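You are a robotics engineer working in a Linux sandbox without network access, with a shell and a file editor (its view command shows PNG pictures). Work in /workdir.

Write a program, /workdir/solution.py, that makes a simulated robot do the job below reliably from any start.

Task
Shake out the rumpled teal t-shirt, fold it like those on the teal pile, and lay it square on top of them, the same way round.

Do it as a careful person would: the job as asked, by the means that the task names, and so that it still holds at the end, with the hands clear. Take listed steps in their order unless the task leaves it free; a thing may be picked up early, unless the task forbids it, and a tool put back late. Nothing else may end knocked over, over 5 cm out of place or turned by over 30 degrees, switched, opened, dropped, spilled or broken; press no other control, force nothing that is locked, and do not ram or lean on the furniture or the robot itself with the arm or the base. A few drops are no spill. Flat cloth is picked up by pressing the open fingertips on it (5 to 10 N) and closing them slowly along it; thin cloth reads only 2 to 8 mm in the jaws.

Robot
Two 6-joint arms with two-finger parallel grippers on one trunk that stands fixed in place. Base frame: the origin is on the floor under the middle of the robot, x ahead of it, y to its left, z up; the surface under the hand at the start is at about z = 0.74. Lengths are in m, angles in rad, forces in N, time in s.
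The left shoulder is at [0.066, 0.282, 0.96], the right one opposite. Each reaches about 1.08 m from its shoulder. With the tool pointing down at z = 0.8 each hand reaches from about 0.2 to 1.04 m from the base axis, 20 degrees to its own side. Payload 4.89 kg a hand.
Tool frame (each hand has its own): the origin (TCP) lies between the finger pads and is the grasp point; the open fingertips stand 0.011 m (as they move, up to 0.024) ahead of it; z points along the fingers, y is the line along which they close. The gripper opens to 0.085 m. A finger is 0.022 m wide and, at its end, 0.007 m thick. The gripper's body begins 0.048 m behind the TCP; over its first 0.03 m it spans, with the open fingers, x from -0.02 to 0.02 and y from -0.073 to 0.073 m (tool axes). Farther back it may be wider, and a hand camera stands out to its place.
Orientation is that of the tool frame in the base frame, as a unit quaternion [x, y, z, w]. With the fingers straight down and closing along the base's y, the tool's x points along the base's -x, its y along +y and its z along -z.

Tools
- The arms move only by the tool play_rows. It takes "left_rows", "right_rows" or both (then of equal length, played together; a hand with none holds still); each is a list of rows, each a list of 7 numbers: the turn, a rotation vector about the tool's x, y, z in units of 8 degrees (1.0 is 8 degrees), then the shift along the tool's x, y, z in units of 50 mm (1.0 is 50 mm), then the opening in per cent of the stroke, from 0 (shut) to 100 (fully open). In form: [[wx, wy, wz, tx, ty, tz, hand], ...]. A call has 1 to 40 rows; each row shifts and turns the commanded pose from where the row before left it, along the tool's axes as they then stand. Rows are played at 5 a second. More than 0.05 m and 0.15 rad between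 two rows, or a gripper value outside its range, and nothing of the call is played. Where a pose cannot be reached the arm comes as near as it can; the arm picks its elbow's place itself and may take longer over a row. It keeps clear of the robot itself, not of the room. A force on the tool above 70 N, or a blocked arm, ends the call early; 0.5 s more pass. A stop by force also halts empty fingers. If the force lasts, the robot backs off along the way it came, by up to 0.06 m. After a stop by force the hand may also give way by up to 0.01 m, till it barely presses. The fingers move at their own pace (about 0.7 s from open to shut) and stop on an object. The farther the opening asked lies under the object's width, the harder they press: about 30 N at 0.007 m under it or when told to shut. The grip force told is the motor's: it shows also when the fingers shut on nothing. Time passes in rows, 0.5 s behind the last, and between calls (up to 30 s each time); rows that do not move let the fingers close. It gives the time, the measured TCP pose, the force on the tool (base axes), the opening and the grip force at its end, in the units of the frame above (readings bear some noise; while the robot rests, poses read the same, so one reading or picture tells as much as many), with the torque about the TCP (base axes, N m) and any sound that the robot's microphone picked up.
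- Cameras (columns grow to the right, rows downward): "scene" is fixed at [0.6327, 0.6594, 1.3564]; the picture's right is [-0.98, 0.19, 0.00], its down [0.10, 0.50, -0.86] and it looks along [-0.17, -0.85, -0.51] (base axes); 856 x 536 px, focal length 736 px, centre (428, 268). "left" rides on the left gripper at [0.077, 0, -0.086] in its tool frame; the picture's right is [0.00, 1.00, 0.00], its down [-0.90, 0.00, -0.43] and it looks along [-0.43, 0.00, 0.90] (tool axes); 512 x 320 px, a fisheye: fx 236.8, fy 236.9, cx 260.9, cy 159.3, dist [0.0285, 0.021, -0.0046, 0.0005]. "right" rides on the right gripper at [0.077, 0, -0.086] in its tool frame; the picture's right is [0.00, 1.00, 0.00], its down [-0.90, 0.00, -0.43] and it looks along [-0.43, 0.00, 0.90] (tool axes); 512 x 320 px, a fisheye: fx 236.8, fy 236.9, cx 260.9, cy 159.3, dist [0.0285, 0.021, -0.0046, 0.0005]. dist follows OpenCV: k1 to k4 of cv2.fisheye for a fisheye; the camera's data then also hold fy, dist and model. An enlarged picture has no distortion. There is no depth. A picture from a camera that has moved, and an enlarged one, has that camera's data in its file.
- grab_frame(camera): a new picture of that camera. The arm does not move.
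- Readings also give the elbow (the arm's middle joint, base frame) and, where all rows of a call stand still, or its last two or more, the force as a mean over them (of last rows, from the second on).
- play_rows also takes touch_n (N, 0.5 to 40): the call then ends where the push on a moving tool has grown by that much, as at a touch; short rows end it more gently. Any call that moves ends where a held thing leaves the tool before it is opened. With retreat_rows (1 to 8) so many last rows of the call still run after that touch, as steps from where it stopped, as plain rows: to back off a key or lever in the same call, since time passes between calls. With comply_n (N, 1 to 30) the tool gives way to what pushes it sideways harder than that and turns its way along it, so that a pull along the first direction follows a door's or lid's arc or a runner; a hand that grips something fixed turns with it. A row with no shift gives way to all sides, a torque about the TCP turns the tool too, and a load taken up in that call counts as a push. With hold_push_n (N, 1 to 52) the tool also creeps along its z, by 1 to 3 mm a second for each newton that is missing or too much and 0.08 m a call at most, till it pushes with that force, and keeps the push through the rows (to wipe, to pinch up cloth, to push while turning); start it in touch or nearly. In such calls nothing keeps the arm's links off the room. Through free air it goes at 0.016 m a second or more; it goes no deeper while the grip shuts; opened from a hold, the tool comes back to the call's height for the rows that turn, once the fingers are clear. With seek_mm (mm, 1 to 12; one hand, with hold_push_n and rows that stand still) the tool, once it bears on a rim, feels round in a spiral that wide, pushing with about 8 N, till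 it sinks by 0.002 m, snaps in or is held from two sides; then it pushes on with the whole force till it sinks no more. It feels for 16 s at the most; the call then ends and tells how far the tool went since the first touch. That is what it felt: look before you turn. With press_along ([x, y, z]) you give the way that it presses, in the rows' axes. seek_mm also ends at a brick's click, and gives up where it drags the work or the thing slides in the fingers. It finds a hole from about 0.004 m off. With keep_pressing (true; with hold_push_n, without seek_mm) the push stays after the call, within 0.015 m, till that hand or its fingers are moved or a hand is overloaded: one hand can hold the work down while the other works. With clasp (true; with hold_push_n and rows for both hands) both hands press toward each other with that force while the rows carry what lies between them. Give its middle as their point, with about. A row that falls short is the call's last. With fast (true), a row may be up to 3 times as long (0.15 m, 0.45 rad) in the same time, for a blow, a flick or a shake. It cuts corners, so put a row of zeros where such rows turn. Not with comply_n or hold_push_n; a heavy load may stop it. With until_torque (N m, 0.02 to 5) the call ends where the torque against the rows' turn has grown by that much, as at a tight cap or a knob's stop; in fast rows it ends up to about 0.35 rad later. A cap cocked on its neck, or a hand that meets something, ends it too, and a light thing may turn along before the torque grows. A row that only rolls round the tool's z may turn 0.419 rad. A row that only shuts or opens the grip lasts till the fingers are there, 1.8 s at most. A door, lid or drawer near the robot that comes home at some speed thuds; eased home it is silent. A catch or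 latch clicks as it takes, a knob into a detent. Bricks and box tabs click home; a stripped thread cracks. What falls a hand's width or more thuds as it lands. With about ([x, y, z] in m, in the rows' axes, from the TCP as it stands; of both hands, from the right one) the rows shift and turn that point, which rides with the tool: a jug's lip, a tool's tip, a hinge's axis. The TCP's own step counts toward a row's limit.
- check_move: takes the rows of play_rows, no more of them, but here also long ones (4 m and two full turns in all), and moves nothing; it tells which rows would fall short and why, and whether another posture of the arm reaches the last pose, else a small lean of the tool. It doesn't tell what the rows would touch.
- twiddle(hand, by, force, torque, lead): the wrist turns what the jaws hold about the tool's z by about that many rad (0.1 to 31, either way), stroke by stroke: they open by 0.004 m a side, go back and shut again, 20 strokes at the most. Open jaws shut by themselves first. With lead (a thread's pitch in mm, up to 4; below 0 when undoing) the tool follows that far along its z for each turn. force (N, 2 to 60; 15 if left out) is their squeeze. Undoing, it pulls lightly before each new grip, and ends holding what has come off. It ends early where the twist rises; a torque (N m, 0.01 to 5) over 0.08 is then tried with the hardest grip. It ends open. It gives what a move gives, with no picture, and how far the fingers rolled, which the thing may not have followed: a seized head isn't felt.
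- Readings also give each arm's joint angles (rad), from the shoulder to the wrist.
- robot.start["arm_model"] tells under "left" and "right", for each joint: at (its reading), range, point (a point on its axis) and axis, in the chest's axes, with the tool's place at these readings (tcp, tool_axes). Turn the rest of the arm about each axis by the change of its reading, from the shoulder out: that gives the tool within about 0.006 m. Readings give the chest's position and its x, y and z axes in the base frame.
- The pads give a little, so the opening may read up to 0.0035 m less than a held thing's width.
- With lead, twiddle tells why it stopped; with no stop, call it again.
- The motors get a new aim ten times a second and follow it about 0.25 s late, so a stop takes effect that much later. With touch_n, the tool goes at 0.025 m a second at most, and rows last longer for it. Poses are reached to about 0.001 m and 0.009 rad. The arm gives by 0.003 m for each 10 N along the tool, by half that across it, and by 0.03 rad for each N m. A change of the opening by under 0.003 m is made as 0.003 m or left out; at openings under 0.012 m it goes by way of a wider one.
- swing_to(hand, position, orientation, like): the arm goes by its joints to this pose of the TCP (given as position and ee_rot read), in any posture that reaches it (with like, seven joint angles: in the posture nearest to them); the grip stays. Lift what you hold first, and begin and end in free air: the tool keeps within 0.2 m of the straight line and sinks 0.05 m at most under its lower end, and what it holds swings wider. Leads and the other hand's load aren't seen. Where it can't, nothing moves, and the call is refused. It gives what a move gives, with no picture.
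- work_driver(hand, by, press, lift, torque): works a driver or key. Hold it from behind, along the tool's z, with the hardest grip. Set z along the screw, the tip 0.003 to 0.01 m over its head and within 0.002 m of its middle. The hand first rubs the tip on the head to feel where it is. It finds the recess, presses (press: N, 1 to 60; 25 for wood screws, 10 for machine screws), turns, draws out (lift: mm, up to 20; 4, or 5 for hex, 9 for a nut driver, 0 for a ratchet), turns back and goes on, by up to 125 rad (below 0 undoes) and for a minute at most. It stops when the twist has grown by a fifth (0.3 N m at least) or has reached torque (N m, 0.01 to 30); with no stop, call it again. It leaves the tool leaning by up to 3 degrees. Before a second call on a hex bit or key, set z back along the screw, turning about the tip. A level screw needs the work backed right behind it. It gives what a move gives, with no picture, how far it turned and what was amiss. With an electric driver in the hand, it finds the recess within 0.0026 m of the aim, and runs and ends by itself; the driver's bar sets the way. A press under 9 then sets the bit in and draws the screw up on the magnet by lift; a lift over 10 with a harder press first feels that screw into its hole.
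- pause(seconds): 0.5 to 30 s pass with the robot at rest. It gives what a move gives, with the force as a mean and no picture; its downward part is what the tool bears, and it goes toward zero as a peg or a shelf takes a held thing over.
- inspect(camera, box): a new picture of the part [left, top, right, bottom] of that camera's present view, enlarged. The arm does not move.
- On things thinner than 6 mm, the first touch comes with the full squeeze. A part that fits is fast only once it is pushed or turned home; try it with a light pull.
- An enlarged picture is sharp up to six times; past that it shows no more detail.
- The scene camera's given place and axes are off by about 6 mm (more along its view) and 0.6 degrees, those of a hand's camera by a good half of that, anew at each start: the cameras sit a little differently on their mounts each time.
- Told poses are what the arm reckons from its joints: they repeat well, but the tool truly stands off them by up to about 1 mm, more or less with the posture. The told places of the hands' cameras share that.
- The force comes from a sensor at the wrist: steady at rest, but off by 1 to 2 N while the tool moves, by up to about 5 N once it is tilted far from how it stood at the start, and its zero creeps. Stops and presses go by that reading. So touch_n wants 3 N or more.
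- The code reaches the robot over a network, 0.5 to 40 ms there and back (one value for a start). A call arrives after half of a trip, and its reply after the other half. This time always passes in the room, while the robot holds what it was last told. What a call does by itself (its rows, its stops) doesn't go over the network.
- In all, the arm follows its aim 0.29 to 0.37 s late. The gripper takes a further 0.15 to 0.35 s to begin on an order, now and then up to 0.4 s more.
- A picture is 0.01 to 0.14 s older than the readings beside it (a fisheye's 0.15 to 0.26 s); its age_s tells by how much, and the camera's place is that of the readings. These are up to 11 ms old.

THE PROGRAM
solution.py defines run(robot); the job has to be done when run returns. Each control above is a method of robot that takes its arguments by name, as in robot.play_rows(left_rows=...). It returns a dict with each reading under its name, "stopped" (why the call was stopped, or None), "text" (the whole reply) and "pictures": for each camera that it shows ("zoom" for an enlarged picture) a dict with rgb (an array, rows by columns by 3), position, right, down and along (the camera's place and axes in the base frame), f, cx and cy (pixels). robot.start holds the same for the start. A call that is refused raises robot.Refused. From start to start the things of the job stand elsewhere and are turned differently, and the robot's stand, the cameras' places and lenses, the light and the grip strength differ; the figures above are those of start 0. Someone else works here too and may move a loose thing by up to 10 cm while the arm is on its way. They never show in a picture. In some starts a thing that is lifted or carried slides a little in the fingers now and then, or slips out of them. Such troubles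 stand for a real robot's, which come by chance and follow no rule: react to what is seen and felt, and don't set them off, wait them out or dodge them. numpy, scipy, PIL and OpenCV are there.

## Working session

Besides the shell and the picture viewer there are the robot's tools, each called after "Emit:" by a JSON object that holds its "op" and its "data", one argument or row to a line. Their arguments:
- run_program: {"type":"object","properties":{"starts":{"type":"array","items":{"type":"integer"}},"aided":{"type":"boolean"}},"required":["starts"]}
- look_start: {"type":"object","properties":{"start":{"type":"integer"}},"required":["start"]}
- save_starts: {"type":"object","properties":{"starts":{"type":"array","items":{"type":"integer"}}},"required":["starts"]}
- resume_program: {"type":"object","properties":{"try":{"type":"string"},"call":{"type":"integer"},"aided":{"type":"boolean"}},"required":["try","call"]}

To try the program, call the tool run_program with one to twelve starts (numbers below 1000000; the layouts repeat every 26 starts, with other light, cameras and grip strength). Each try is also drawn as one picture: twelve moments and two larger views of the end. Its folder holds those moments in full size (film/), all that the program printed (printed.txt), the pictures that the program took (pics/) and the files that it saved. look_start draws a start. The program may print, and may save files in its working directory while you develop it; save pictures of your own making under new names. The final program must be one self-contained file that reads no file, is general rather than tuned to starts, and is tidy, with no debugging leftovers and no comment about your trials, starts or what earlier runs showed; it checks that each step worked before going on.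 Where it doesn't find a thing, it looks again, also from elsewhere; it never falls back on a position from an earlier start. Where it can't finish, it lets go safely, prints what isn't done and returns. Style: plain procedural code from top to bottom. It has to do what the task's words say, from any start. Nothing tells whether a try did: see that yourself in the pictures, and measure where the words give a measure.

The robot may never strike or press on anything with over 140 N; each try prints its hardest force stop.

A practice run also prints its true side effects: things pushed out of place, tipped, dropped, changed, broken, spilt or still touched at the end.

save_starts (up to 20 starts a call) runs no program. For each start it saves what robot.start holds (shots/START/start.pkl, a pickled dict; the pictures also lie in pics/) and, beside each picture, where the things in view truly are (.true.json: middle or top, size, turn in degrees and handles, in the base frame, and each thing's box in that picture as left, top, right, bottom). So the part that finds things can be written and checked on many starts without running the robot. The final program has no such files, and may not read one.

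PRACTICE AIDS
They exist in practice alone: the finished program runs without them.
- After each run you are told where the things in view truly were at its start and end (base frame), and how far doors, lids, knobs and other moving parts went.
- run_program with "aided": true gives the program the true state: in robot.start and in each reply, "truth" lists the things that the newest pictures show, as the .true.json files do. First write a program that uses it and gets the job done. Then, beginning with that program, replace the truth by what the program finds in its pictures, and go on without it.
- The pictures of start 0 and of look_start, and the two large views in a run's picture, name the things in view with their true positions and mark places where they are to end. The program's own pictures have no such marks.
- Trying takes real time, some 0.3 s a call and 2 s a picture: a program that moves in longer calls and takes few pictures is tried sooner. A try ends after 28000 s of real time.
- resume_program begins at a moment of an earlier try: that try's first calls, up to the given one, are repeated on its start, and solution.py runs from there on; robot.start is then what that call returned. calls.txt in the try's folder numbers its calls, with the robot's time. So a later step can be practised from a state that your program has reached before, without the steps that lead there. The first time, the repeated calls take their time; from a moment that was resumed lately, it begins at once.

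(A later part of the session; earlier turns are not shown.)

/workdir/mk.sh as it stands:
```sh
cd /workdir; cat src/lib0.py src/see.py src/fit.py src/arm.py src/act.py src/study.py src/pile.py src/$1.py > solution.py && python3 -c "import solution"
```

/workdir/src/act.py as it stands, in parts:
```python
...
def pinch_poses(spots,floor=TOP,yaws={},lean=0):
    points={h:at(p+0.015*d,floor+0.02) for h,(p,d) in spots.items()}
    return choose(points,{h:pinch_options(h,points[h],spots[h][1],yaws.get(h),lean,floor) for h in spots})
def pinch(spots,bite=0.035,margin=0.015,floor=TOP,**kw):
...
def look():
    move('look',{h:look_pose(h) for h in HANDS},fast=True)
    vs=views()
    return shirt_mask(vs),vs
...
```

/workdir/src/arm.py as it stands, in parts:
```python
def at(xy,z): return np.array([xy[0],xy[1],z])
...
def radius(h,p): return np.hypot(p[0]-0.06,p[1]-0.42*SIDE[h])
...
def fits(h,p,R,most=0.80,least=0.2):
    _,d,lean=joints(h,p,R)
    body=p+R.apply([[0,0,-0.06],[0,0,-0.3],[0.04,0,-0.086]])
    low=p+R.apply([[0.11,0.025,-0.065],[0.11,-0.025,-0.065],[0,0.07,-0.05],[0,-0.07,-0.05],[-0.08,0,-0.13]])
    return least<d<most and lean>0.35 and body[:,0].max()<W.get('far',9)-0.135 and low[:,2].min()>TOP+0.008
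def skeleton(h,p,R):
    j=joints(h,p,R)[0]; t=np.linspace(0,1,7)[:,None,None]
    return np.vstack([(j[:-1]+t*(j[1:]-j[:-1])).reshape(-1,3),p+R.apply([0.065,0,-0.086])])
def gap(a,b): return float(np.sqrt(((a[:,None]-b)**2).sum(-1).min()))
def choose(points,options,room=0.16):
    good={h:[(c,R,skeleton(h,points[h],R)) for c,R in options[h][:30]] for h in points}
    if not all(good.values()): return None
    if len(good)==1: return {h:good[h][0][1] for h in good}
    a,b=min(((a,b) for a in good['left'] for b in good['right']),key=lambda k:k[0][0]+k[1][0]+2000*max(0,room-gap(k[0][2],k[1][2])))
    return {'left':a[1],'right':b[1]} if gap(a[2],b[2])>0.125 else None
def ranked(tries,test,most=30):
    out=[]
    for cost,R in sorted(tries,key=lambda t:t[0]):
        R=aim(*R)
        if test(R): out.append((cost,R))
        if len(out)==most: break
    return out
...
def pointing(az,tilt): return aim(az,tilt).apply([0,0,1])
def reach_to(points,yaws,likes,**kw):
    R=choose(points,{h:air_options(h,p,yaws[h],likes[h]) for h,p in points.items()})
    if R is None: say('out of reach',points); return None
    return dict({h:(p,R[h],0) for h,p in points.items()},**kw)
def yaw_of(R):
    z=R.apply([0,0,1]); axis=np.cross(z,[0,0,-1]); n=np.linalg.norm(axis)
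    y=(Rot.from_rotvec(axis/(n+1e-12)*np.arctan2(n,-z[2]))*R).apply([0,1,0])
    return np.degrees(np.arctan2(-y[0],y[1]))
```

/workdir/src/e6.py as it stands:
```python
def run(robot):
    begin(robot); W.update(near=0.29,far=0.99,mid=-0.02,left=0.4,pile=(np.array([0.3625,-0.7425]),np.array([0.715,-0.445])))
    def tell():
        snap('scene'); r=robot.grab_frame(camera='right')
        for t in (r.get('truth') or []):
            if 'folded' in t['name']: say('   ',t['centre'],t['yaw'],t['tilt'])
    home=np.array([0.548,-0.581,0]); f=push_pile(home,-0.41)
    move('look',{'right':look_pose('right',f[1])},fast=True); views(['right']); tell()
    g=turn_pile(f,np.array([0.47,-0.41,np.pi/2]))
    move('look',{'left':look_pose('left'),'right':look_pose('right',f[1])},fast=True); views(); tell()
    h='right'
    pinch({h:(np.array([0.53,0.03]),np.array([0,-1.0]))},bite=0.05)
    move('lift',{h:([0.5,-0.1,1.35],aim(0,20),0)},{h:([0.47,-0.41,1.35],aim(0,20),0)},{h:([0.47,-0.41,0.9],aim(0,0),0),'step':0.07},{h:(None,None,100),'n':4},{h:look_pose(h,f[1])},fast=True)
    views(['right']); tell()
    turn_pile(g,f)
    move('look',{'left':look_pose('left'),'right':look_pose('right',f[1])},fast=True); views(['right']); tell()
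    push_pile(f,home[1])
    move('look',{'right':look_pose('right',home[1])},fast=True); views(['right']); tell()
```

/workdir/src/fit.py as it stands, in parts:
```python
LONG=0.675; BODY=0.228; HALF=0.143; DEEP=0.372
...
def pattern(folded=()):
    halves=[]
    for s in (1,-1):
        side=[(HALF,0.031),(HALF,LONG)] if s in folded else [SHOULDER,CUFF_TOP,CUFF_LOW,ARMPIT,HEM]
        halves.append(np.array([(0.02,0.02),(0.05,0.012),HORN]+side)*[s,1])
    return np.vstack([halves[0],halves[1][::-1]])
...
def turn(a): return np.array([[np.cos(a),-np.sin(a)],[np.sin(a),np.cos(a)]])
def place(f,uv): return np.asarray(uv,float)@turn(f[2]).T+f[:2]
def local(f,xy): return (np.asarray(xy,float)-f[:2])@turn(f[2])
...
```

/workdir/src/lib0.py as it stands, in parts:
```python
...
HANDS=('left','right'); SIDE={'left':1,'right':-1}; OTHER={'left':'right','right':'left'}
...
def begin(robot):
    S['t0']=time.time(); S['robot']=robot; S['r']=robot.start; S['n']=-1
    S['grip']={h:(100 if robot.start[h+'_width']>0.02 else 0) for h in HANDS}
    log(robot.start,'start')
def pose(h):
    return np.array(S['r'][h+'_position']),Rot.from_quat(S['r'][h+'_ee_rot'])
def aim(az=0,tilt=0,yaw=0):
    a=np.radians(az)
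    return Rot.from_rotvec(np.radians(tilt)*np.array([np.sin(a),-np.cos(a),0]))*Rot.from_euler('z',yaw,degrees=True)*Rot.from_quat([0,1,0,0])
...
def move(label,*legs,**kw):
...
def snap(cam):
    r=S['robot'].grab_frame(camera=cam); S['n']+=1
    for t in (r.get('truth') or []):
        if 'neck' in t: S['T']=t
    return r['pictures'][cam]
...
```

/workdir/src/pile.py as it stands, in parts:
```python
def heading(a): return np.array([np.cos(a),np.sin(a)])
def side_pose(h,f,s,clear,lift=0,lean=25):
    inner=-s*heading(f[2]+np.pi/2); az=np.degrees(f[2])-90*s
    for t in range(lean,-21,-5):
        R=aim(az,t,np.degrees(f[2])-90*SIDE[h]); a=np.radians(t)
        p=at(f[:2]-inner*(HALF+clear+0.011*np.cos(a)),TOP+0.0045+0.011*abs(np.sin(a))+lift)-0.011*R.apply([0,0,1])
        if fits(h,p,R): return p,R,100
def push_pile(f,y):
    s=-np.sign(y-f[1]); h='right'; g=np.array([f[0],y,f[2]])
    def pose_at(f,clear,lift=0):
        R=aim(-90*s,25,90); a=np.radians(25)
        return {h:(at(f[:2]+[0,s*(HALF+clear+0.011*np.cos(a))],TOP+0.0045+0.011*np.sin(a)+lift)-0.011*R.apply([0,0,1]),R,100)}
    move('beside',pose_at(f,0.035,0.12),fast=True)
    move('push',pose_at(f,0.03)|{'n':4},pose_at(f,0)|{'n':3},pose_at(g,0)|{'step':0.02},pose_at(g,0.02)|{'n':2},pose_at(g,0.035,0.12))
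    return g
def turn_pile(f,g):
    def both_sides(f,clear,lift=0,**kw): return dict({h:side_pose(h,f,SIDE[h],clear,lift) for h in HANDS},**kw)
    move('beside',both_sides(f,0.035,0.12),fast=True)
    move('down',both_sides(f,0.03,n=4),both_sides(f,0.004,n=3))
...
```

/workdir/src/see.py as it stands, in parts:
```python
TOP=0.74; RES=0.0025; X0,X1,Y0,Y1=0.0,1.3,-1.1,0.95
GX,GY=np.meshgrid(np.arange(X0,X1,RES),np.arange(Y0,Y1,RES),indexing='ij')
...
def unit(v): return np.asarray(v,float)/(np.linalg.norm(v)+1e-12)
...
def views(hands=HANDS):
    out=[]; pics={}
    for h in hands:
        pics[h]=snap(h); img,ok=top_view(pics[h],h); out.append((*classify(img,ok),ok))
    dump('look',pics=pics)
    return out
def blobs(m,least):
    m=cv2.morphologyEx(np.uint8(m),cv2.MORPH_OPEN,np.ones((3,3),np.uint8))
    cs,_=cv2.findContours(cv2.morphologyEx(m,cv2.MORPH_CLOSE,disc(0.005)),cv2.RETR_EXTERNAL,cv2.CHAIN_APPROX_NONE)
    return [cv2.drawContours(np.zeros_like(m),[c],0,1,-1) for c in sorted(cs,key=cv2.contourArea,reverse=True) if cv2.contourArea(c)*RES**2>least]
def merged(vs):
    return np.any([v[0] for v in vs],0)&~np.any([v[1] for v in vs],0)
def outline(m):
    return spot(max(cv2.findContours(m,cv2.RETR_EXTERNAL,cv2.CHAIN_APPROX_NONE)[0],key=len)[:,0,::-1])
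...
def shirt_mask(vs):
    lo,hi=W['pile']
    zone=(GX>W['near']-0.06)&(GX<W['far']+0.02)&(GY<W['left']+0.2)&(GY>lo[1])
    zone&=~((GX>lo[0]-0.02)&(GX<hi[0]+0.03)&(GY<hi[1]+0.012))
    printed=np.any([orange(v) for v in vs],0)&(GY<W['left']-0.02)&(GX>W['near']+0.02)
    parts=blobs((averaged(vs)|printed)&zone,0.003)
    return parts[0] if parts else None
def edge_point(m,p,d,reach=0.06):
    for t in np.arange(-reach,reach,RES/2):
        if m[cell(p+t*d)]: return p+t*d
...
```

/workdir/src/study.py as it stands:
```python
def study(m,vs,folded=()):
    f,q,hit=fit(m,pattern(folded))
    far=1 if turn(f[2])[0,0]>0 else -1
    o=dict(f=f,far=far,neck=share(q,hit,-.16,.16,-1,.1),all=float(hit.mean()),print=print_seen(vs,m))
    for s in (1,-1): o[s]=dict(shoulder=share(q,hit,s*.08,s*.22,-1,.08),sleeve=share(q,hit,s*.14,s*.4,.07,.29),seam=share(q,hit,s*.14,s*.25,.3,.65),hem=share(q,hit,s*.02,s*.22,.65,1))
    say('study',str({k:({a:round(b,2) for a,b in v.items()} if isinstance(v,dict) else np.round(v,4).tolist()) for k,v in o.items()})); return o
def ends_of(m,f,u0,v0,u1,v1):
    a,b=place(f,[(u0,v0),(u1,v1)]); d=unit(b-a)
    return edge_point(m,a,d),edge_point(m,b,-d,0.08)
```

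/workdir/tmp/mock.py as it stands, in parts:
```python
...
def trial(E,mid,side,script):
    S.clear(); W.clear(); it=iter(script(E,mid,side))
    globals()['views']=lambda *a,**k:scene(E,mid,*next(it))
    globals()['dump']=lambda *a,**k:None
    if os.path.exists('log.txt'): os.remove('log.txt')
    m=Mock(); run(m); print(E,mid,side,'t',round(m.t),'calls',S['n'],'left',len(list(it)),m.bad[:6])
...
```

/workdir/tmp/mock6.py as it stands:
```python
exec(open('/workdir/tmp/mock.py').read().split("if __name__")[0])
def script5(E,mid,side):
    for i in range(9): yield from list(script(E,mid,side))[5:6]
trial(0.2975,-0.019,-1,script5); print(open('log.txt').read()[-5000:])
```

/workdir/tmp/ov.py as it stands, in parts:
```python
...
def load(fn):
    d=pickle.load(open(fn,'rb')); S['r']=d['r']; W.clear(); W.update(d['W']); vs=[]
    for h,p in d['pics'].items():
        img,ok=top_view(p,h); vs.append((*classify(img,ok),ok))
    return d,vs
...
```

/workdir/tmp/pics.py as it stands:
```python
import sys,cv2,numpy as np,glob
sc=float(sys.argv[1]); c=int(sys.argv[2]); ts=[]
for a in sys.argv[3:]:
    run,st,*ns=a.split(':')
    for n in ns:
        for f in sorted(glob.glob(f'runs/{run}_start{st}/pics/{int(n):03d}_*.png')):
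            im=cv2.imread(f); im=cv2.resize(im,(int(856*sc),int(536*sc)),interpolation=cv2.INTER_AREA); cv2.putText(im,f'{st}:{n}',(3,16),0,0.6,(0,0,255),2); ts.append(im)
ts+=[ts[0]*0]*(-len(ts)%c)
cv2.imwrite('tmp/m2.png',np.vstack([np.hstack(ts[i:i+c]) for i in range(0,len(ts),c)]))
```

```bash
cd /workdir; python3 - <<'EOF'
s=open('src/pile.py').read()
a=s.index('def side_pose'); b=s.index('def push_pile')
s=s[:a]+'''def side_point(f,s,clear,lift,R):
    z=R.apply([0,0,1]); sine=np.hypot(z[0],z[1])
    return at(f[:2]+s*heading(f[2]+np.pi/2)*(HALF+clear-0.011*z[2]),TOP+0.0045+0.011*sine+lift)-0.011*z
def astride(f,clear,lift=0,**kw):
    a=np.degrees(f[2]); points={h:side_point(f,SIDE[h],clear,lift,aim()) for h in HANDS}
    R=choose(points,{h:ranked([((25-t)**2/10,(a-90*SIDE[h],t,a-90*SIDE[h])) for t in range(-20,26,5)],lambda R:fits(h,points[h],R)) for h in HANDS})
    return R and dict({h:(side_point(f,SIDE[h],clear,lift,R[h]),R[h],100) for h in HANDS},**kw)
'''+s[b:]
s=s.replace("    def both_sides(f,clear,lift=0,**kw): return dict({h:side_pose(h,f,SIDE[h],clear,lift) for h in HANDS},**kw)\n","").replace("both_sides","astride")
open('src/pile.py','w').write(s)
s=open('src/e6.py').read()
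s=s.replace("0.47,-0.41","0.55,-0.41")
open('src/e6.py','w').write(s)
EOF
sh mk.sh e6; python3 tmp/mock6.py | cut -c1-250 | head -1; cat > tmp/t5.py <<'EOF'
for n in ('lib0','see','fit','arm','act','pile'): exec(open(f'src/{n}.py').read())
for E,mid in [(0.44,0.12),(0.44,-0.17),(0.44,-0.02),(0.54,0.03),(0.49,0.19),(0.49,-0.02),(0.29,-0.02),(0.19,0.17)]:
    W['far']=E+0.7; o=[]
    for k in np.linspace(0,1,5):
        x=max(E+0.19,0.47); f=np.array([E+0.25+(x-E-0.25)*k,mid-0.22,k*np.pi/2]); e=astride(f,0)
        o.append(e and ([round(np.degrees(np.arcsin(-SIDE[h]*e[h][1].apply([0,0,1])[:2]@heading(f[2]+np.pi/2)))) for h in HANDS],round(gap(*[skeleton(h,*e[h][:2]) for h in HANDS]),2)))
    print(E,mid,o)
EOF
python3 tmp/t5.py
```

```text
0.44 0.12 [([25, 25], 0.32), ([25, 25], 0.32), ([25, 25], 0.32), ([25, 25], 0.29), ([25, 20], 0.17)]
0.44 -0.17 [([25, 25], 0.32), ([25, 25], 0.32), ([25, 25], 0.27), ([25, 25], 0.16), ([25, 15], 0.15)]
0.44 -0.02 [([25, 25], 0.32), ([25, 25], 0.32), ([25, 25], 0.32), ([25, 25], 0.22), ([20, 20], 0.16)]
0.54 0.03 [([25, 25], 0.32), ([25, 25], 0.32), ([25, 25], 0.32), ([25, 15], 0.22), ([25, 5], 0.16)]
0.49 0.19 [([25, 25], 0.32), ([25, 25], 0.32), ([25, 25], 0.32), ([25, 15], 0.3), ([25, 10], 0.17)]
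0.49 -0.02 [([25, 25], 0.32), ([25, 25], 0.32), ([25, 25], 0.32), ([25, 25], 0.21), ([25, 15], 0.15)]
0.29 -0.02 [([25, 25], 0.32), ([25, 25], 0.32), ([25, 25], 0.31), ([25, 25], 0.2), ([10, 20], 0.16)]
0.19 0.17 [([25, 25], 0.32), ([25, 25], 0.32), ([25, 25], 0.32), ([25, 25], 0.32), ([25, 25], 0.23)]Traceback (most recent call last):
  File "/workdir/tmp/mock6.py", line 4, in <module>
    trial(0.2975,-0.019,-1,script5); print(open('log.txt').read()[-5000:])
    ~~~~~^^^^^^^^^^^^^^^^^^^^^^^^^^
  File "<string>", line 41, in trial
  File "<string>", line 383, in run
  File "<string>", line 373, in turn_pile
  File "<string>", line 40, in move
AttributeError: 'NoneType' object has no attribute 'get'
```

```bash
cd /workdir; python3 - <<'EOF'
import json,glob
t=json.load(open('shots/6/pics/000_scene.true.json')); t=t if isinstance(t,list) else t.get('things',t)
print(t[0])
s=open('src/e6.py').read()
s=s.replace("near=0.29,far=0.99,mid=-0.02,left=0.4","near=0.44,far=1.14,mid=0.13,left=0.55").replace("0.548,-0.581","0.698,-0.431").replace("push_pile(home,-0.41)","push_pile(home,-0.28)").replace("0.55,-0.41","0.63,-0.28").replace("[0.5,-0.1,1.35]","[0.62,0.0,1.35]")
s=s.replace("np.array([0.53,0.03]),np.array([0,-1.0])","outline(m)[np.argmax(outline(m)[:,1])],np.array([0,-1.0])").replace("views(); tell()","m=blobs(merged(views())&(GY>-0.05),0.003)[0]; tell()")
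open('src/e6.py','w').write(s)
EOF
sh mk.sh e6; sed -i 's/trial(0.2975,-0.019/trial(0.44,0.13/' tmp/mock6.py; python3 tmp/mock6.py | cut -c1-250 | head -1
```

```text
{'name': 'teal t-shirt', 'centre': [0.651, 0.057, 0.785], 'corners': [[0.568, -0.004, 0.83], [0.729, -0.02, 0.741], [0.789, 0.137, 0.742], [0.575, 0.182, 0.741]], 'top_z': 0.873, 'own_corners': [[0.651, 0.045, 0.795], [0.732, 0.086, 0.741], [0.676, 0.047, 0.741], [0.623, 0.179, 0.741]], 'lies_open': 0.13, 'neck': [0.647, 0.095, 0.744], 'box': [230, 319, 434, 536]}
0.44 0.13 -1 t 46 calls 28 left 4 []
```

Emit:
{"op": "run_program", "data": {
  "starts": [6],
  "aided": true
}}

```text
start 6: the program ran to its end; ended at 58 s after 41 calls; force stops 2, the hardest at 73 N; side effects: crew pile was pushed out of place; picture: runs/013_start6/film.png
truly, at the start (base frame, m): teal t-shirt middle [0.651, 0.057, 0.785], its own corners (two of the hem, then the upper outer ends) [[0.651, 0.045, 0.795], [0.732, 0.086, 0.741], [0.676, 0.047, 0.741], [0.623, 0.179, 0.741]], the middle of its top edge [0.647, 0.095, 0.744], 13% lying open; folded teal t-shirt middle [0.691, -0.434, 0.769], turned -89.0 degrees; folded teal t-shirt middle [0.708, -0.429, 0.749], turned -91.0 degrees
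truly, at the end (base frame, m): teal t-shirt middle [0.765, -0.415, 0.807], its own corners (two of the hem, then the upper outer ends) [[0.82, -0.434, 0.805], [1.006, -0.43, 0.742], [0.907, -0.373, 0.753], [0.756, -0.477, 0.865]], the middle of its top edge [0.748, -0.462, 0.822], 23% lying open
```

```bash
cd /workdir; grep -v '^      T' runs/013_start6/log.txt | cut -c1-200; python3 tmp/pics.py 0.6 3 013:6:$(ls runs/013_start6/pics | grep scene.png | cut -c1-3 | tr '\n' ':' | sed 's/:$//')
```

```text
  0 start t=0.0 R0 | l [0.596, 0.434, 1.023] F[0.0, 0.0, 0.0] w0.0852 g0.1 | r [0.592, -0.198, 1.108] F[0.0, 0.0, 0.0] w0.0852 g0.0
  1 beside[4] t=1.9 R2 | l [0.596, 0.434, 1.024] F[0.1, 0.0, 0.1] w0.0852 g0.0 | r [0.698, -0.624, 0.879] F[-0.9, 1.7, 0.1] w0.0852 g0.1
  2 push[20] t=6.7 R8 | l [0.596, 0.434, 1.024] F[0.6, 0.3, -0.1] w0.0852 g0.0 | r [0.699, -0.472, 0.879] F[-0.3, 1.3, -0.3] w0.0852 g0.1
  3 look[4] t=8.2 R10 | l [0.596, 0.434, 1.024] F[0.6, 0.2, 0.3] w0.0852 g0.1 | r [0.599, -0.281, 1.32] F[-0.1, 0.4, -0.8] w0.0852 g0.1
  6 beside[4] t=10.3 R16 | l [0.698, -0.088, 0.879] F[2.3, -0.5, 0.4] w0.0852 g0.1 | r [0.697, -0.472, 0.879] F[-0.3, 1.5, 0.5] w0.0852 g0.0
  7 down[7] t=12.4 R31 | l [0.698, -0.118, 0.76] F[1.6, -0.1, 0.7] w0.0852 g0.0 | r [0.7, -0.443, 0.762] F[-0.9, -4.2, 9.0] w0.0864 g3.0
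  8 clamp[2] t=13.5 R43 | l [0.699, -0.121, 0.759] F[1.8, 1.0, 0.6] w0.0852 g0.0 | r [0.699, -0.441, 0.762] F[1.0, -6.4, 14.5] w0.0864 g4.2
  9 clamp[2] t=14.6 R57 | l [0.698, -0.122, 0.76] F[1.2, -0.1, 0.5] w0.0852 g0.0 | r [0.699, -0.439, 0.762] F[0.8, -8.6, 17.9] w0.0868 g4.1
 10 clamp[2] t=15.7 R68 | l [0.698, -0.124, 0.759] F[1.0, 0.6, 0.8] w0.0852 g0.0 | r [0.699, -0.437, 0.761] F[2.3, -9.5, 21.4] w0.0868 g4.3
 11 turn[18] t=17.1 R80 STOP stopped in row 3 (right hand): the held thing left the tool; the commanded pose is now the | l [0.674, -0.125, 0.759] F[1.1, -1.0, 0.9] w0.0852 g0.0 | r [0.711, -0.433, 0.
 12 free[14] t=18.8 R97 STOP stopped in row 6 (left hand): the force on the tool passed its limit at 73 N (the readings | l [0.587, -0.163, 0.759] F[-0.2, 1.1, 0.7] w0.0861 g0.4 | r [0.76, -0.394, 0.7
      > stops so far: 1, the hardest at 73 N
 13 look[6] t=20.9 R107 | l [0.601, 0.347, 1.322] F[0.0, -0.4, -0.2] w0.0852 g0.1 | r [0.6, -0.283, 1.319] F[0.0, -0.5, -0.5] w0.0852 g0.1
      > stops so far: 1, the hardest at 73 N
pinch {'right': (array([0.6  , 0.178]), array([180.,   0., 180.]))}
 17 above[5] t=22.9 R115 | l [0.601, 0.348, 1.322] F[0.4, 0.0, 0.3] w0.0852 g0.1 | r [0.6, 0.16, 0.829] F[0.4, 0.4, -1.0] w0.0653 g0.1
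      > stops so far: 1, the hardest at 73 N
 18 pinch[10] t=30.8 R192 | l [0.601, 0.347, 1.322] F[0.8, -0.2, -0.2] w0.0852 g0.1 | r [0.601, 0.137, 0.77] F[0.1, 2.4, 10.0] w0.0068 g22.4
      > stops so far: 1, the hardest at 73 N
 19 lift[21] t=36.8 R258 | l [0.602, 0.347, 1.322] F[0.4, 0.4, 0.2] w0.0852 g0.0 | r [0.603, -0.281, 1.314] F[-0.3, 0.3, -0.3] w0.0852 g0.0
      > stops so far: 1, the hardest at 73 N
 22 beside[8] t=39.4 R269 | l [0.439, -0.28, 0.879] F[-0.8, -0.1, 1.0] w0.0852 g0.0 | r [0.801, -0.279, 0.903] F[0.0, 0.6, -0.5] w0.0852 g0.0
      > right hand out of reach, approached as far as the arm can: row 8 (row 8: the arm would meet the other arm; short by 0.032 m and 0.209 rad)
      > stops so far: 1, the hardest at 73 N
 23 down[7] t=40.9 R270 | l [0.444, -0.281, 0.758] F[-0.5, -0.8, 0.7] w0.0852 g0.1 | r [0.813, -0.278, 0.794] F[0.0, 0.3, -0.6] w0.0852 g0.1
      > right hand out of reach, approached as far as the arm can: row 4 (row 4: joint 6 at its end (1 is at the shoulder); short by 0.037 m and 0.087 rad)
      > stops so far: 1, the hardest at 73 N
 24 clamp[2] t=41.9 R275 | l [0.457, -0.28, 0.759] F[-0.3, 0.5, 0.1] w0.0852 g0.0 | r [0.808, -0.277, 0.788] F[4.1, 0.6, 5.0] w0.0855 g0.7
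      > right hand out of reach, approached as far as the arm can: row 1 (row 1: joint 6 at its end (1 is at the shoulder); short by 0.011 m and 0.052 rad)
      > stops so far: 1, the hardest at 73 N
 25 clamp[2] t=42.8 R283 | l [0.463, -0.28, 0.759] F[-3.4, 0.3, -0.4] w0.0852 g0.1 | r [0.805, -0.275, 0.786] F[6.5, 2.6, 14.9] w0.0864 g2.5
      > right hand out of reach, approached as far as the arm can: row 1 (row 1: joint 6 at its end (1 is at the shoulder); short by 0.01 m and 0.052 rad)
      > stops so far: 1, the hardest at 73 N
 26 clamp[2] t=43.7 R293 | l [0.467, -0.28, 0.758] F[-9.8, 1.7, -1.2] w0.0852 g0.3 | r [0.802, -0.275, 0.784] F[10.7, 1.1, 22.2] w0.0872 g4.9
      > right hand out of reach, approached as far as the arm can: row 1 (row 1: joint 6 at its end (1 is at the shoulder); short by 0.009 m and 0.052 rad)
      > stops so far: 1, the hardest at 73 N
 27 turn[18] t=44.9 R306 STOP stopped in row 3 (right hand): the force on the tool passed its limit at 73 N (the reading | l [0.472, -0.267, 0.756] F[0.4, -0.1, 0.0] w0.0852 g0.1 | r [0.802, -0.295, 0
      > stops so far: 2, the hardest at 73 N
 28 free[14] t=48.5 R344 STOP stopped in row 14 (right hand): the held thing left the tool; the commanded pose is now th | l [0.695, -0.085, 0.876] F[1.3, -0.8, 0.5] w0.0852 g0.0 | r [0.699, -0.471, 0
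      > stops so far: 2, the hardest at 73 N
 29 look[5] t=50.2 R354 | l [0.598, 0.35, 1.32] F[-0.1, -0.5, -0.1] w0.0852 g0.0 | r [0.6, -0.28, 1.32] F[-0.1, 0.0, -1.0] w0.0852 g0.0
      > stops so far: 2, the hardest at 73 N
 32 beside[4] t=51.9 R360 | l [0.599, 0.35, 1.32] F[-0.1, 0.0, 0.2] w0.0852 g0.0 | r [0.695, -0.086, 0.88] F[0.1, -1.4, -0.5] w0.0852 g0.2
      > stops so far: 2, the hardest at 73 N
 33 push[20] t=56.6 R385 | l [0.599, 0.35, 1.32] F[0.5, -0.2, 0.5] w0.0852 g0.0 | r [0.7, -0.238, 0.878] F[0.7, -1.2, -0.6] w0.0852 g0.1
      > stops so far: 2, the hardest at 73 N
 34 look[4] t=58.1 R391 | l [0.599, 0.349, 1.32] F[0.2, -0.2, 0.3] w0.0852 g0.1 | r [0.597, -0.431, 1.32] F[0.4, 0.3, -0.6] w0.0852 g0.2
      > stops so far: 2, the hardest at 73 N
```

View /workdir/tmp/m2.png

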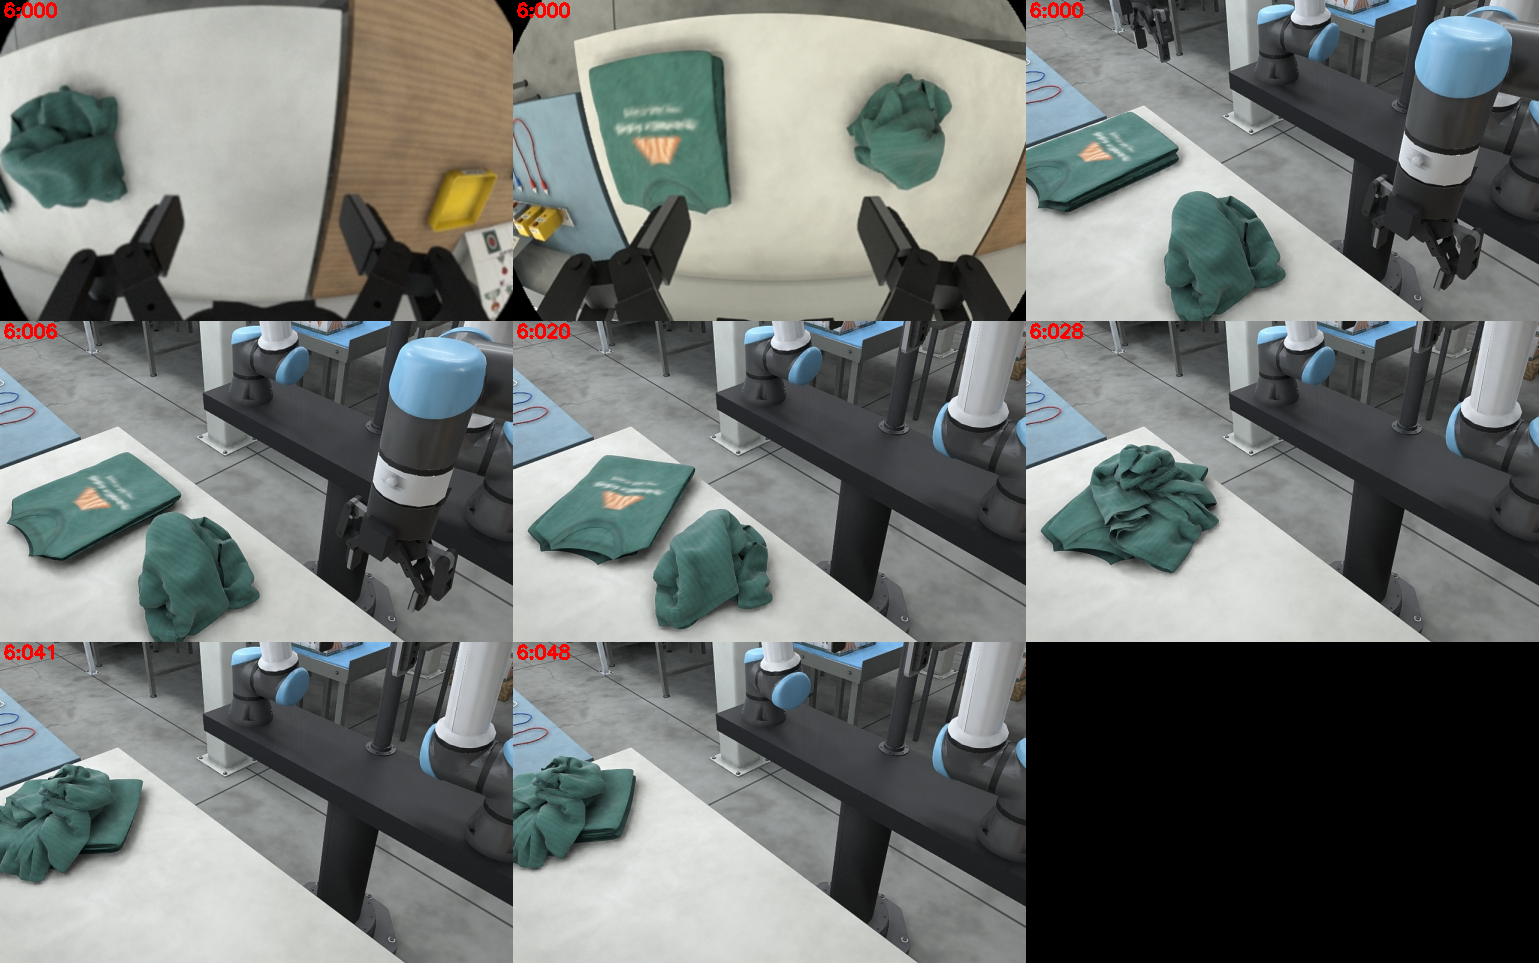

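```bash
cd /workdir; python3 - <<'EOF'
import pickle
d=pickle.load(open('shots/6/start.pkl','rb'))
print(d['arm_model']['right'])
EOF
cat > src/e7.py <<'EOF'
def release(away,wide=30,run=0.03):
    def leg(out,up,g,**kw): return dict({h:(pose(h)[0]+at(d*out,up),None,g) for h,d in away.items()},**kw)
    move('open',leg(0,0,wide/2),leg(0,0.002,wide),leg(0.3*run,0.004,wide),leg(run,0.01,wide,n=2),leg(run+0.02,0.08,wide,n=2))
def far_fold():
    vs=views(); m=shirt_mask(vs)
    o=max((study(m,vs,(s,)) for s in (1,-1)),key=lambda o:o['all']); f=o['f']; s=o['far']
    across,down=s*turn(f[2])[:,0],turn(f[2])[:,1]
    cuff=edge_point(m,place(f,(s*0.33,0.14)),down); v=local(f,edge_point(m,place(f,(s*0.18,LONG)),-down))[1]
    hem=edge_point(m,place(f,(s*BODY,v-0.016)),-across)
    a,b=('left','right') if cuff[1]>hem[1] else ('right','left')
    got=pinch({a:(cuff,down),b:(hem,-across)},bite=0.024,yaws={b:90*SIDE[b]})
    yaws={h:yaw_of(pose(h)[1]) for h in HANDS}; shift=np.array([0.08,0.05])
    move('pull',{h:(pose(h)[0]+at(shift,0.01),None,0) for h in HANDS}|{'n':4})
    def over(k,**kw):
        o={}
        for h,p in got.items():
            u,v=local(f,p); arm=abs(u)-HALF
            o[h]=at(shift+place(f,(s*(HALF+arm-k*(2*arm-(0.025 if h==a else 0))),v)),TOP+0.034+(1-abs(2*k-1))*arm*0.85)
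        return reach_to(o,yaws,{h:pointing(0,k*(30 if h==a else 50)) for h in HANDS},**kw)
    move('fold',over(0.25,n=3),over(0.5,n=3),over(0.75,n=3),over(1,n=3))
    snap('scene')
    release({a:-across,b:-across})
    return f+np.r_[shift,0]
def side_ends(m,f,v):
    across=turn(f[2])[:,0]
    return sorted((edge_point(m,place(f,(s*HALF,v)),-s*across) for s in (1,-1)),key=lambda p:p[0])
def collar_over(f):
    m,vs=look(); snap('scene'); across,down=turn(f[2]).T
    ends=side_ends(m,f,0.08); d=unit(ends[1]-ends[0]); ends=[edge_point(m,p+k*0.02*d-0.05*down,down) for p,k in zip(ends,(1,-1))]
    plans=[]
    for near in HANDS:
        spots={near:(ends[0],down),OTHER[near]:(ends[1],down)}; kw=dict(yaws={h:0 for h in HANDS})
        R=pinch_poses(spots,**kw)
        if R is None: continue
        e=reach_to({h:at(p+down*0.69,TOP+0.045) for h,(p,k) in spots.items()},{h:yaw_of(R[h]) for h in R},{h:pointing(-90*SIDE[h],25) for h in HANDS})
        if e: plans.append((max(radius(h,p) for h in HANDS for p in (spots[h][0],e[h][0])),spots,kw))
    _,spots,kw=min(plans,key=lambda p:p[0])
    got=pinch(spots,bite=0.026,**kw)
    yaws={h:yaw_of(pose(h)[1]) for h in HANDS}; back=np.degrees(np.arctan2(-down[1],-down[0]))
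    def over(k,z,**kw):
        return reach_to({h:at(p+down*k*(2*(DEEP-local(f,p)[1])+0.02),TOP+z)+at(0.002*unit(p-got[OTHER[h]]),0) for h,p in got.items()},yaws,{h:pointing(back,45*k) for h in HANDS},step=0.04,**kw)
    move('over',over(0.12,0.1),over(0.3,0.16),over(0.5,0.18),over(0.75,0.14),over(1,0.045))
    snap('scene')
    release({h:down for h in HANDS})
def carry(f):
    m,vs=look(); snap('scene'); across,down=turn(f[2]).T
    v=local(f,edge_point(m,place(f,(0,DEEP)),down))[1]
    ends=side_ends(m,f,v+DEEP-0.11)
    way=np.sign(down[1]); near='left' if way>0 else 'right'; d=unit(ends[1]-ends[0])
    got=pinch({near:(ends[0],d),OTHER[near]:(ends[1],-d)},bite=0.03,yaws={h:90*way for h in HANDS})
    span=np.linalg.norm(got['left']-got['right'])+0.008; c=(got['left']+got['right'])/2; a0=np.arctan2(*(got['left']-got['right'])[::-1])
    yaw0={h:yaw_of(pose(h)[1]) for h in HANDS}
    def bar(c,z,a,tilt,**kw):
        return reach_to({h:at(c+SIDE[h]*span/2*np.array([np.cos(a),np.sin(a)]),z) for h in HANDS},{h:yaw0[h]+np.degrees(a-a0) for h in HANDS},{h:pointing(np.degrees(a)-90,tilt) for h in HANDS},**kw)
    top=TOP+0.3; up=c-down*0.05; start=np.array([0.5,0.0]); a1=np.pi/2
    move('lift',bar(c,TOP+0.15,a0,-10,step=0.05),bar(up,top,a0,-20,step=0.05),*[bar(up+(start-up)*k,top,a0+(a1-a0)*k,-20,step=0.05) for k in (0.25,0.5,0.75,1)])
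    snap('scene')
    move('lay',bar(start+[0.12,0],TOP+0.16,a1,-20,step=0.04),bar(start+[0.27,0],TOP+0.09,a1,-10,step=0.04),bar(start+[0.27,0],TOP+0.045,a1,0,n=3))
    snap('scene')
    release({h:np.array([0,SIDE[h]]) for h in HANDS},wide=40)
def run(robot):
    begin(robot)
    W.update({'pile':(np.array([0.3625,-0.7425]),np.array([0.715,-0.445])),'near':0.2975,'left':0.4075,'right':-0.445,'mid':-0.019,'far':0.9975})
    f=far_fold()
    collar_over(f)
    carry(f)
    look(); snap('scene')
EOF
sh mk.sh e7; cat > tmp/mock5.py <<'EOF'
exec(open('/workdir/tmp/mock.py').read().split("if __name__")[0])
def script5(E,mid,side):
    f=np.array([0.41,0.297,np.pi]); yield place(f,pattern((1,))),False
    f=f+[0.08,0.05,0]; yield place(f,pattern((1,-1))),False
    yield place(f,np.minimum(pattern((1,-1)),[1,DEEP])*[1,-1]+[0,2*DEEP]),False
    yield place(f,pattern((1,-1))),False
trial(0.2975,-0.019,-1,script5); print(open('log.txt').read()[-5000:])
EOF
python3 tmp/mock5.py | cut -c1-250 | grep -v ^study
```

```text
{'at': [0.16092, 0.16389, 0.0, 1.48161, 1.6455, 1.57062, 0.16057], 'range': [[-2.96706, 2.96706], [-1.65806, 1.95477], [0.0, 0.0], [0.03491, 2.86234], [-1.15192, 4.76475], [-2.96706, 2.96706], [-3.05433, 3.05433]], 'point': [[0.06, -0.42, 0.0], [0.0379, -0.2838, 0.0], [0.0379, -0.2838, 0.0], [0.1273, -0.402, 0.4193], [0.5132, -0.3394, 0.3901], [0.4928, -0.214, 0.3901], [0.5915, -0.198, 0.2901]], 'axis': [[0.0, 0.0, 1.0], [-0.1602, 0.9871, 0.0], [0.0, 0.0, 0.0], [-0.1602, 0.9871, 0.0], [0.1602, -0.9871, 0.0], [-0.9871, -0.1602, -0.0001], [0.0001, 0.0001, -1.0]], 'slides': [False, False, False, False, False, False, False], 'tcp': [0.5916, -0.1979, 0.1481], 'tool_axes': [[-1.0, -0.0003, -0.0001], [-0.0003, 1.0, 0.0001], [0.0001, 0.0001, -1.0]]}
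0.2975 -0.019 -1 t 39 calls 24 left 0 [(13, 'l', [0.36, -0.41, 0.83], np.float64(0.824), np.float64(1.0)), (13, 'l', [0.36, -0.42, 0.86], np.float64(0.84), np.float64(1.0))]
  0 start t=0 R0 | l [0.55, 0.3, 1.08] F[0, 0, 0] w0.08499999999999999 g0 | r [0.55, -0.3, 1.08] F[0, 0, 0] w0.08499999999999999 g0
pinch {'left': (array([0.742, 0.158]), array([180.,   0., 180.])), 'right': (array([ 0.638, -0.362]), array([ 90.,   0., 180.]))}
  1 above[4] t=1.3 R0 | l [0.742, 0.153, 0.832] F[0, 0, 0] w0.039 g0 | r [0.634, -0.362, 0.832] F[0, 0, 0] w0.039 g0
  2 pinch[10] t=3.8 R0 | l [0.742, 0.138, 0.765] F[0, 0, 0] w0.004 g0 | r [0.618, -0.362, 0.765] F[0, 0, 0] w0.004 g0
  3 pull[4] t=5.1 R0 | l [0.822, 0.188, 0.775] F[0, 0, 0] w0.004 g0 | r [0.698, -0.312, 0.775] F[0, 0, 0] w0.004 g0
  4 fold[12] t=8.0 R0 | l [0.473, 0.189, 0.774] F[0, 0, 0] w0.004 g0 | r [0.568, -0.312, 0.774] F[0, 0, 0] w0.004 g0
  6 open[7] t=9.9 R0 | l [0.423, 0.189, 0.854] F[0, 0, 0] w0.0255 g0 | r [0.518, -0.312, 0.854] F[0, 0, 0] w0.0255 g0
  7 look[5] t=11.4 R0 | l [0.498, 0.201, 1.32] F[0, 0, 0] w0.08499999999999999 g0 | r [0.497, -0.239, 1.32] F[0, 0, 0] w0.08499999999999999 g0
pinch {'left': (array([0.366, 0.325]), array([180.,   0., 180.])), 'right': (array([0.614, 0.326]), array([180.,   5., 180.]))}
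  9 above[6] t=13.1 R1 | l [0.366, 0.32, 0.832] F[0, 0, 0] w0.04099999999999999 g0 | r [0.612, 0.32, 0.833] F[0, 0, 0] w0.04099999999999999 g0
 10 pinch[10] t=15.6 R1 | l [0.366, 0.303, 0.765] F[0, 0, 0] w0.004 g0 | r [0.612, 0.304, 0.765] F[0, 0, 0] w0.004 g0
 11 over[21] t=20.3 R1 | l [0.362, -0.372, 0.785] F[0, 0, 0] w0.004 g0 | r [0.614, -0.374, 0.785] F[0, 0, 0] w0.004 g0
 13 open[7] t=22.2 R1 | l [0.362, -0.422, 0.865] F[0, 0, 0] w0.0255 g0 | r [0.614, -0.424, 0.865] F[0, 0, 0] w0.0255 g0
 14 look[6] t=23.9 R1 | l [0.498, 0.201, 1.32] F[0, 0, 0] w0.08499999999999999 g0 | r [0.498, -0.239, 1.32] F[0, 0, 0] w0.08499999999999999 g0
pinch {'left': (array([ 0.633, -0.287]), array([ 90.,   0., 180.])), 'right': (array([ 0.347, -0.286]), array([  90.,    0., -180.]))}
 16 above[5] t=25.4 R1 | l [0.626, -0.287, 0.832] F[0, 0, 0] w0.04499999999999999 g0 | r [0.355, -0.286, 0.832] F[0, 0, 0] w0.04499999999999999 g0
 17 pinch[10] t=27.9 R1 | l [0.608, -0.287, 0.765] F[0, 0, 0] w0.004 g0 | r [0.373, -0.286, 0.765] F[0, 0, 0] w0.004 g0
 18 lift[21] t=32.6 R1 | l [0.5, 0.122, 1.04] F[0, 0, 0] w0.004 g0 | r [0.5, -0.122, 1.04] F[0, 0, 0] w0.004 g0
 20 lay[13] t=35.7 R2 | l [0.77, 0.122, 0.785] F[0, 0, 0] w0.004 g0 | r [0.77, -0.122, 0.785] F[0, 0, 0] w0.004 g0
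 22 open[7] t=37.6 R2 | l [0.77, 0.172, 0.865] F[0, 0, 0] w0.033999999999999996 g0 | r [0.77, -0.172, 0.865] F[0, 0, 0] w0.033999999999999996 g0
 23 look[4] t=38.9 R2 | l [0.497, 0.201, 1.32] F[0, 0, 0] w0.08499999999999999 g0 | r [0.497, -0.239, 1.32] F[0, 0, 0] w0.08499999999999999 g0
```

Emit:
{"op": "resume_program", "data": {
  "try": "009_start13",
  "call": 61,
  "aided": true
}}

```text
start 13: the program crashed; ended at 140 s after 14 calls; force stops 0; side effects: crew tee is still touched; picture: runs/014_start13/film.png
truly, at the start (base frame, m): teal t-shirt middle [0.525, -0.085, 0.785], its own corners (two of the hem, then the upper outer ends) [[0.528, -0.097, 0.795], [0.602, -0.045, 0.741], [0.551, -0.091, 0.741], [0.482, 0.033, 0.741]], the middle of its top edge [0.517, -0.047, 0.744], 13% lying open; folded teal t-shirt middle [0.541, -0.584, 0.769], turned -89.0 degrees; folded teal t-shirt middle [0.558, -0.579, 0.749], turned -91.0 degrees
truly, at the end (base frame, m): teal t-shirt middle [0.502, 0.023, 0.747], its own corners (two of the hem, then the upper outer ends) [[0.639, -0.318, 0.754], [0.461, -0.328, 0.745], [0.499, 0.2, 0.745], [0.495, 0.203, 0.771]], the middle of its top edge [0.469, 0.302, 0.758], 55% lying open
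Traceback (most recent call last):
  File "solution.py", line 439, in run
    collar_over(f)
    ~~~~~~~~~~~^^^
  File "solution.py", line 416, in collar_over
    move('over',over(0.12,0.1),over(0.3,0.16),over(0.5,0.18),over(0.75,0.14),over(1,0.045))
                ~~~~^^^^^^^^^^
  File "solution.py", line 415, in over
    return reach_to({h:at(p+down*k*(2*(DEEP-local(f,p)[1])+0.02),TOP+z)+at(0.002*unit(p-got[OTHER[h]]),0) for h,p in got.items()},yaws,{h:pointing(back,45*k) for h in HANDS},step=0.04,**kw)
                                                                                                                     ^^^^^^^^^
AttributeError: 'NoneType' object has no attribute 'items'
```

```bash
cd /workdir; grep -v '^      T' runs/014_start13/log.txt | cut -c1-200; python3 tmp/sheet.py 014 1: 1.6; python3 tmp/pics.py 0.6 3 014:13:$(ls runs/014_start13/pics | grep scene.png | cut -c1-3 | tr '\n' ':' | sed 's/:$//')
```

```text
  0 start t=117.7 R0 | l [0.497, 0.203, 1.321] F[-0.7, -0.2, -0.5] w0.0851 g0.1 | r [0.497, -0.24, 1.32] F[0.1, -0.4, 0.0] w0.0851 g0.1
study {'f': [0.4111, 0.2976, 3.2131], 'far': -1, 'neck': 0.6833, 'all': 0.6942, 'print': 0.0, 1: {'shoulder': 0.3, 'sleeve': 0.0, 'seam': 0.44, 'hem': 0.91}, -1: {'shoulder': 0.94, 'sleeve': 0.79, 'se
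study {'f': [0.5115, 0.3015, 3.1855], 'far': -1, 'neck': 0.2258, 'all': 0.4572, 'print': 0.0, 1: {'shoulder': 0.23, 'sleeve': 0.0, 'seam': 0.45, 'hem': 0.9}, -1: {'shoulder': 0.03, 'sleeve': 0.09, 'se
pinch {'left': (array([0.75, 0.18]), array([-176.,    0., -180.])), 'right': (array([ 0.683, -0.346]), array([ 94.,   0., 180.]))}
  3 above[4] t=120.0 R7 | l [0.749, 0.174, 0.832] F[0.8, -0.2, 0.1] w0.0391 g0.1 | r [0.678, -0.344, 0.833] F[0.2, -0.3, 0.6] w0.0391 g0.1
  4 pinch[10] t=123.5 R39 | l [0.753, 0.161, 0.766] F[0.3, 1.5, 4.1] w0.0029 g23.0 | r [0.664, -0.348, 0.766] F[1.6, -0.1, 4.0] w0.0032 g3.8
  5 pull[4] t=124.9 R54 | l [0.832, 0.21, 0.774] F[-0.6, -0.6, -0.6] w0.0029 g22.8 | r [0.744, -0.297, 0.775] F[-0.2, -0.2, 0.8] w0.0032 g4.7
  6 fold[12] t=128.3 R87 | l [0.483, 0.186, 0.776] F[1.9, 1.3, 6.4] w0.0029 g23.2 | r [0.618, -0.306, 0.774] F[0.0, 0.3, 0.7] w0.0032 g4.7
  8 open[7] t=130.8 R109 | l [0.434, 0.182, 0.854] F[0.6, 2.2, 1.5] w0.0256 g0.0 | r [0.568, -0.31, 0.853] F[-0.6, 0.5, 0.2] w0.0253 g0.0
  9 look[4] t=133.6 R113 | l [0.497, 0.201, 1.321] F[-0.1, -0.2, -0.7] w0.0847 g0.2 | r [0.499, -0.238, 1.319] F[0.1, -0.1, 0.4] w0.0851 g0.0
pinch {'left': (array([0.356, 0.3  ]), array([-176.,    0., -180.])), 'right': (array([0.595, 0.316]), array([-176.,    0., -180.]))}
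 13 above[6] t=136.8 R120 | l [0.356, 0.294, 0.833] F[0.7, -0.3, -0.5] w0.0412 g0.0 | r [0.595, 0.309, 0.833] F[0.5, -0.1, -0.2] w0.0416 g0.1
 14 pinch[10] t=140.3 R151 | l [0.359, 0.279, 0.768] F[0.6, 3.0, 12.9] w0.0036 g9.5 | r [0.597, 0.296, 0.768] F[-0.7, 1.8, 6.8] w0.0011 g22.7
```

View /workdir/tmp/m1.png

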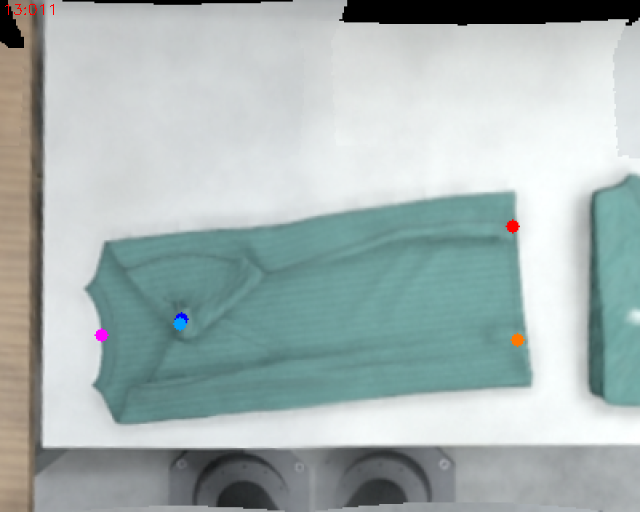

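View /workdir/tmp/m2.png

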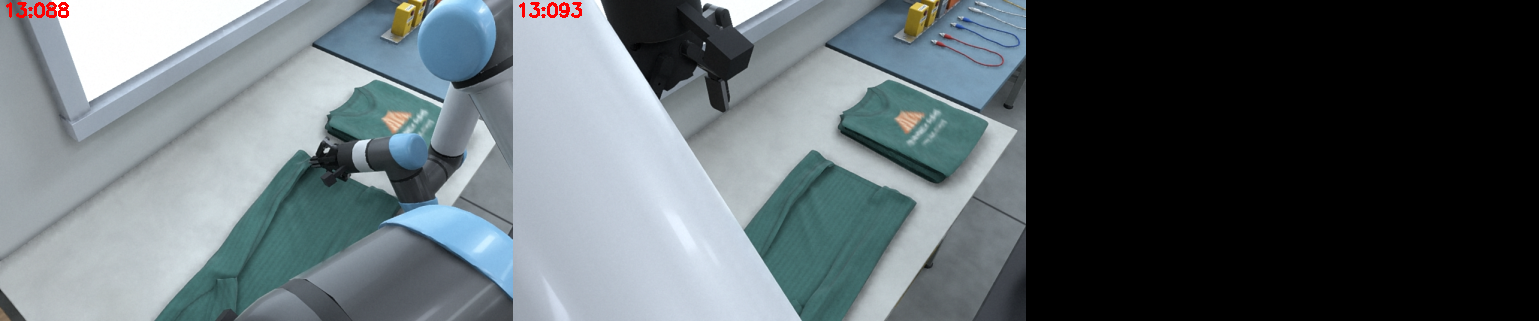

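```bash
cd /workdir; tail -16 runs/014_start13/calls.txt; python3 - <<'EOF'
s=open('src/e7.py').read()
s=s.replace("got=pinch(spots,bite=0.026,**kw)","got=pinch(spots,bite=0.032,**kw)").replace("    f=far_fold()\n","    f=np.array([0.4811,0.3176,3.2131])\n").replace("m,vs=look(); snap('scene'); across,down=turn(f[2]).T\n    ends=side_ends(m,f,0.08)","vs=views(); m=shirt_mask(vs); f=study(m,vs,(1,-1))['f']; across,down=turn(f[2]).T\n    ends=side_ends(m,f,0.08)").replace("    release({h:down for h in HANDS})\n","    release({h:down for h in HANDS})\n    return f\n").replace("    collar_over(f)\n","    f=collar_over(f)\n")
open('src/e7.py','w').write(s)
s=open('src/act.py').read().replace("0.0012","0.0006")
open('src/act.py','w').write(s)
EOF
sh mk.sh e7; sed -i 's/; yield place(f,pattern((1,))),False//' tmp/mock5.py; python3 tmp/mock5.py | cut -c1-250 | head -1
```

```text
60 116.1 s play_rows
61 117.7 s play_rows
62 117.7 s grab_frame
63 117.8 s grab_frame
64 120.0 s play_rows
65 123.5 s play_rows
66 124.9 s play_rows
67 128.3 s play_rows
68 128.3 s grab_frame
69 130.8 s play_rows
70 133.6 s play_rows
71 133.6 s grab_frame
72 133.6 s grab_frame
73 133.7 s grab_frame
74 136.8 s play_rows
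75 140.3 s play_rows
0.2975 -0.019 -1 t 27 calls 16 left 0 [(5, 'l', [0.37, -0.41, 0.83], np.float64(0.822), np.float64(1.0)), (5, 'l', [0.37, -0.42, 0.86], np.float64(0.837), np.float64(1.0))]
```

Emit:
{"op": "resume_program", "data": {
  "try": "014_start13",
  "call": 70,
  "aided": true
}}

```text
start 13: the program ran to its end; ended at 171 s after 22 calls; force stops 0; side effects: none; picture: runs/015_start13/film.png
truly, at the start (base frame, m): teal t-shirt middle [0.525, -0.085, 0.785], its own corners (two of the hem, then the upper outer ends) [[0.528, -0.097, 0.795], [0.602, -0.045, 0.741], [0.551, -0.091, 0.741], [0.482, 0.033, 0.741]], the middle of its top edge [0.517, -0.047, 0.744], 13% lying open; folded teal t-shirt middle [0.541, -0.584, 0.769], turned -89.0 degrees; folded teal t-shirt middle [0.558, -0.579, 0.749], turned -91.0 degrees
truly, at the end (base frame, m): teal t-shirt middle [0.642, -0.134, 0.77], its own corners (two of the hem, then the upper outer ends) [[0.583, -0.352, 0.742], [0.707, -0.183, 0.741], [0.627, -0.146, 0.76], [0.661, 0.029, 0.741]], the middle of its top edge [0.663, -0.141, 0.757], 19% lying open
```

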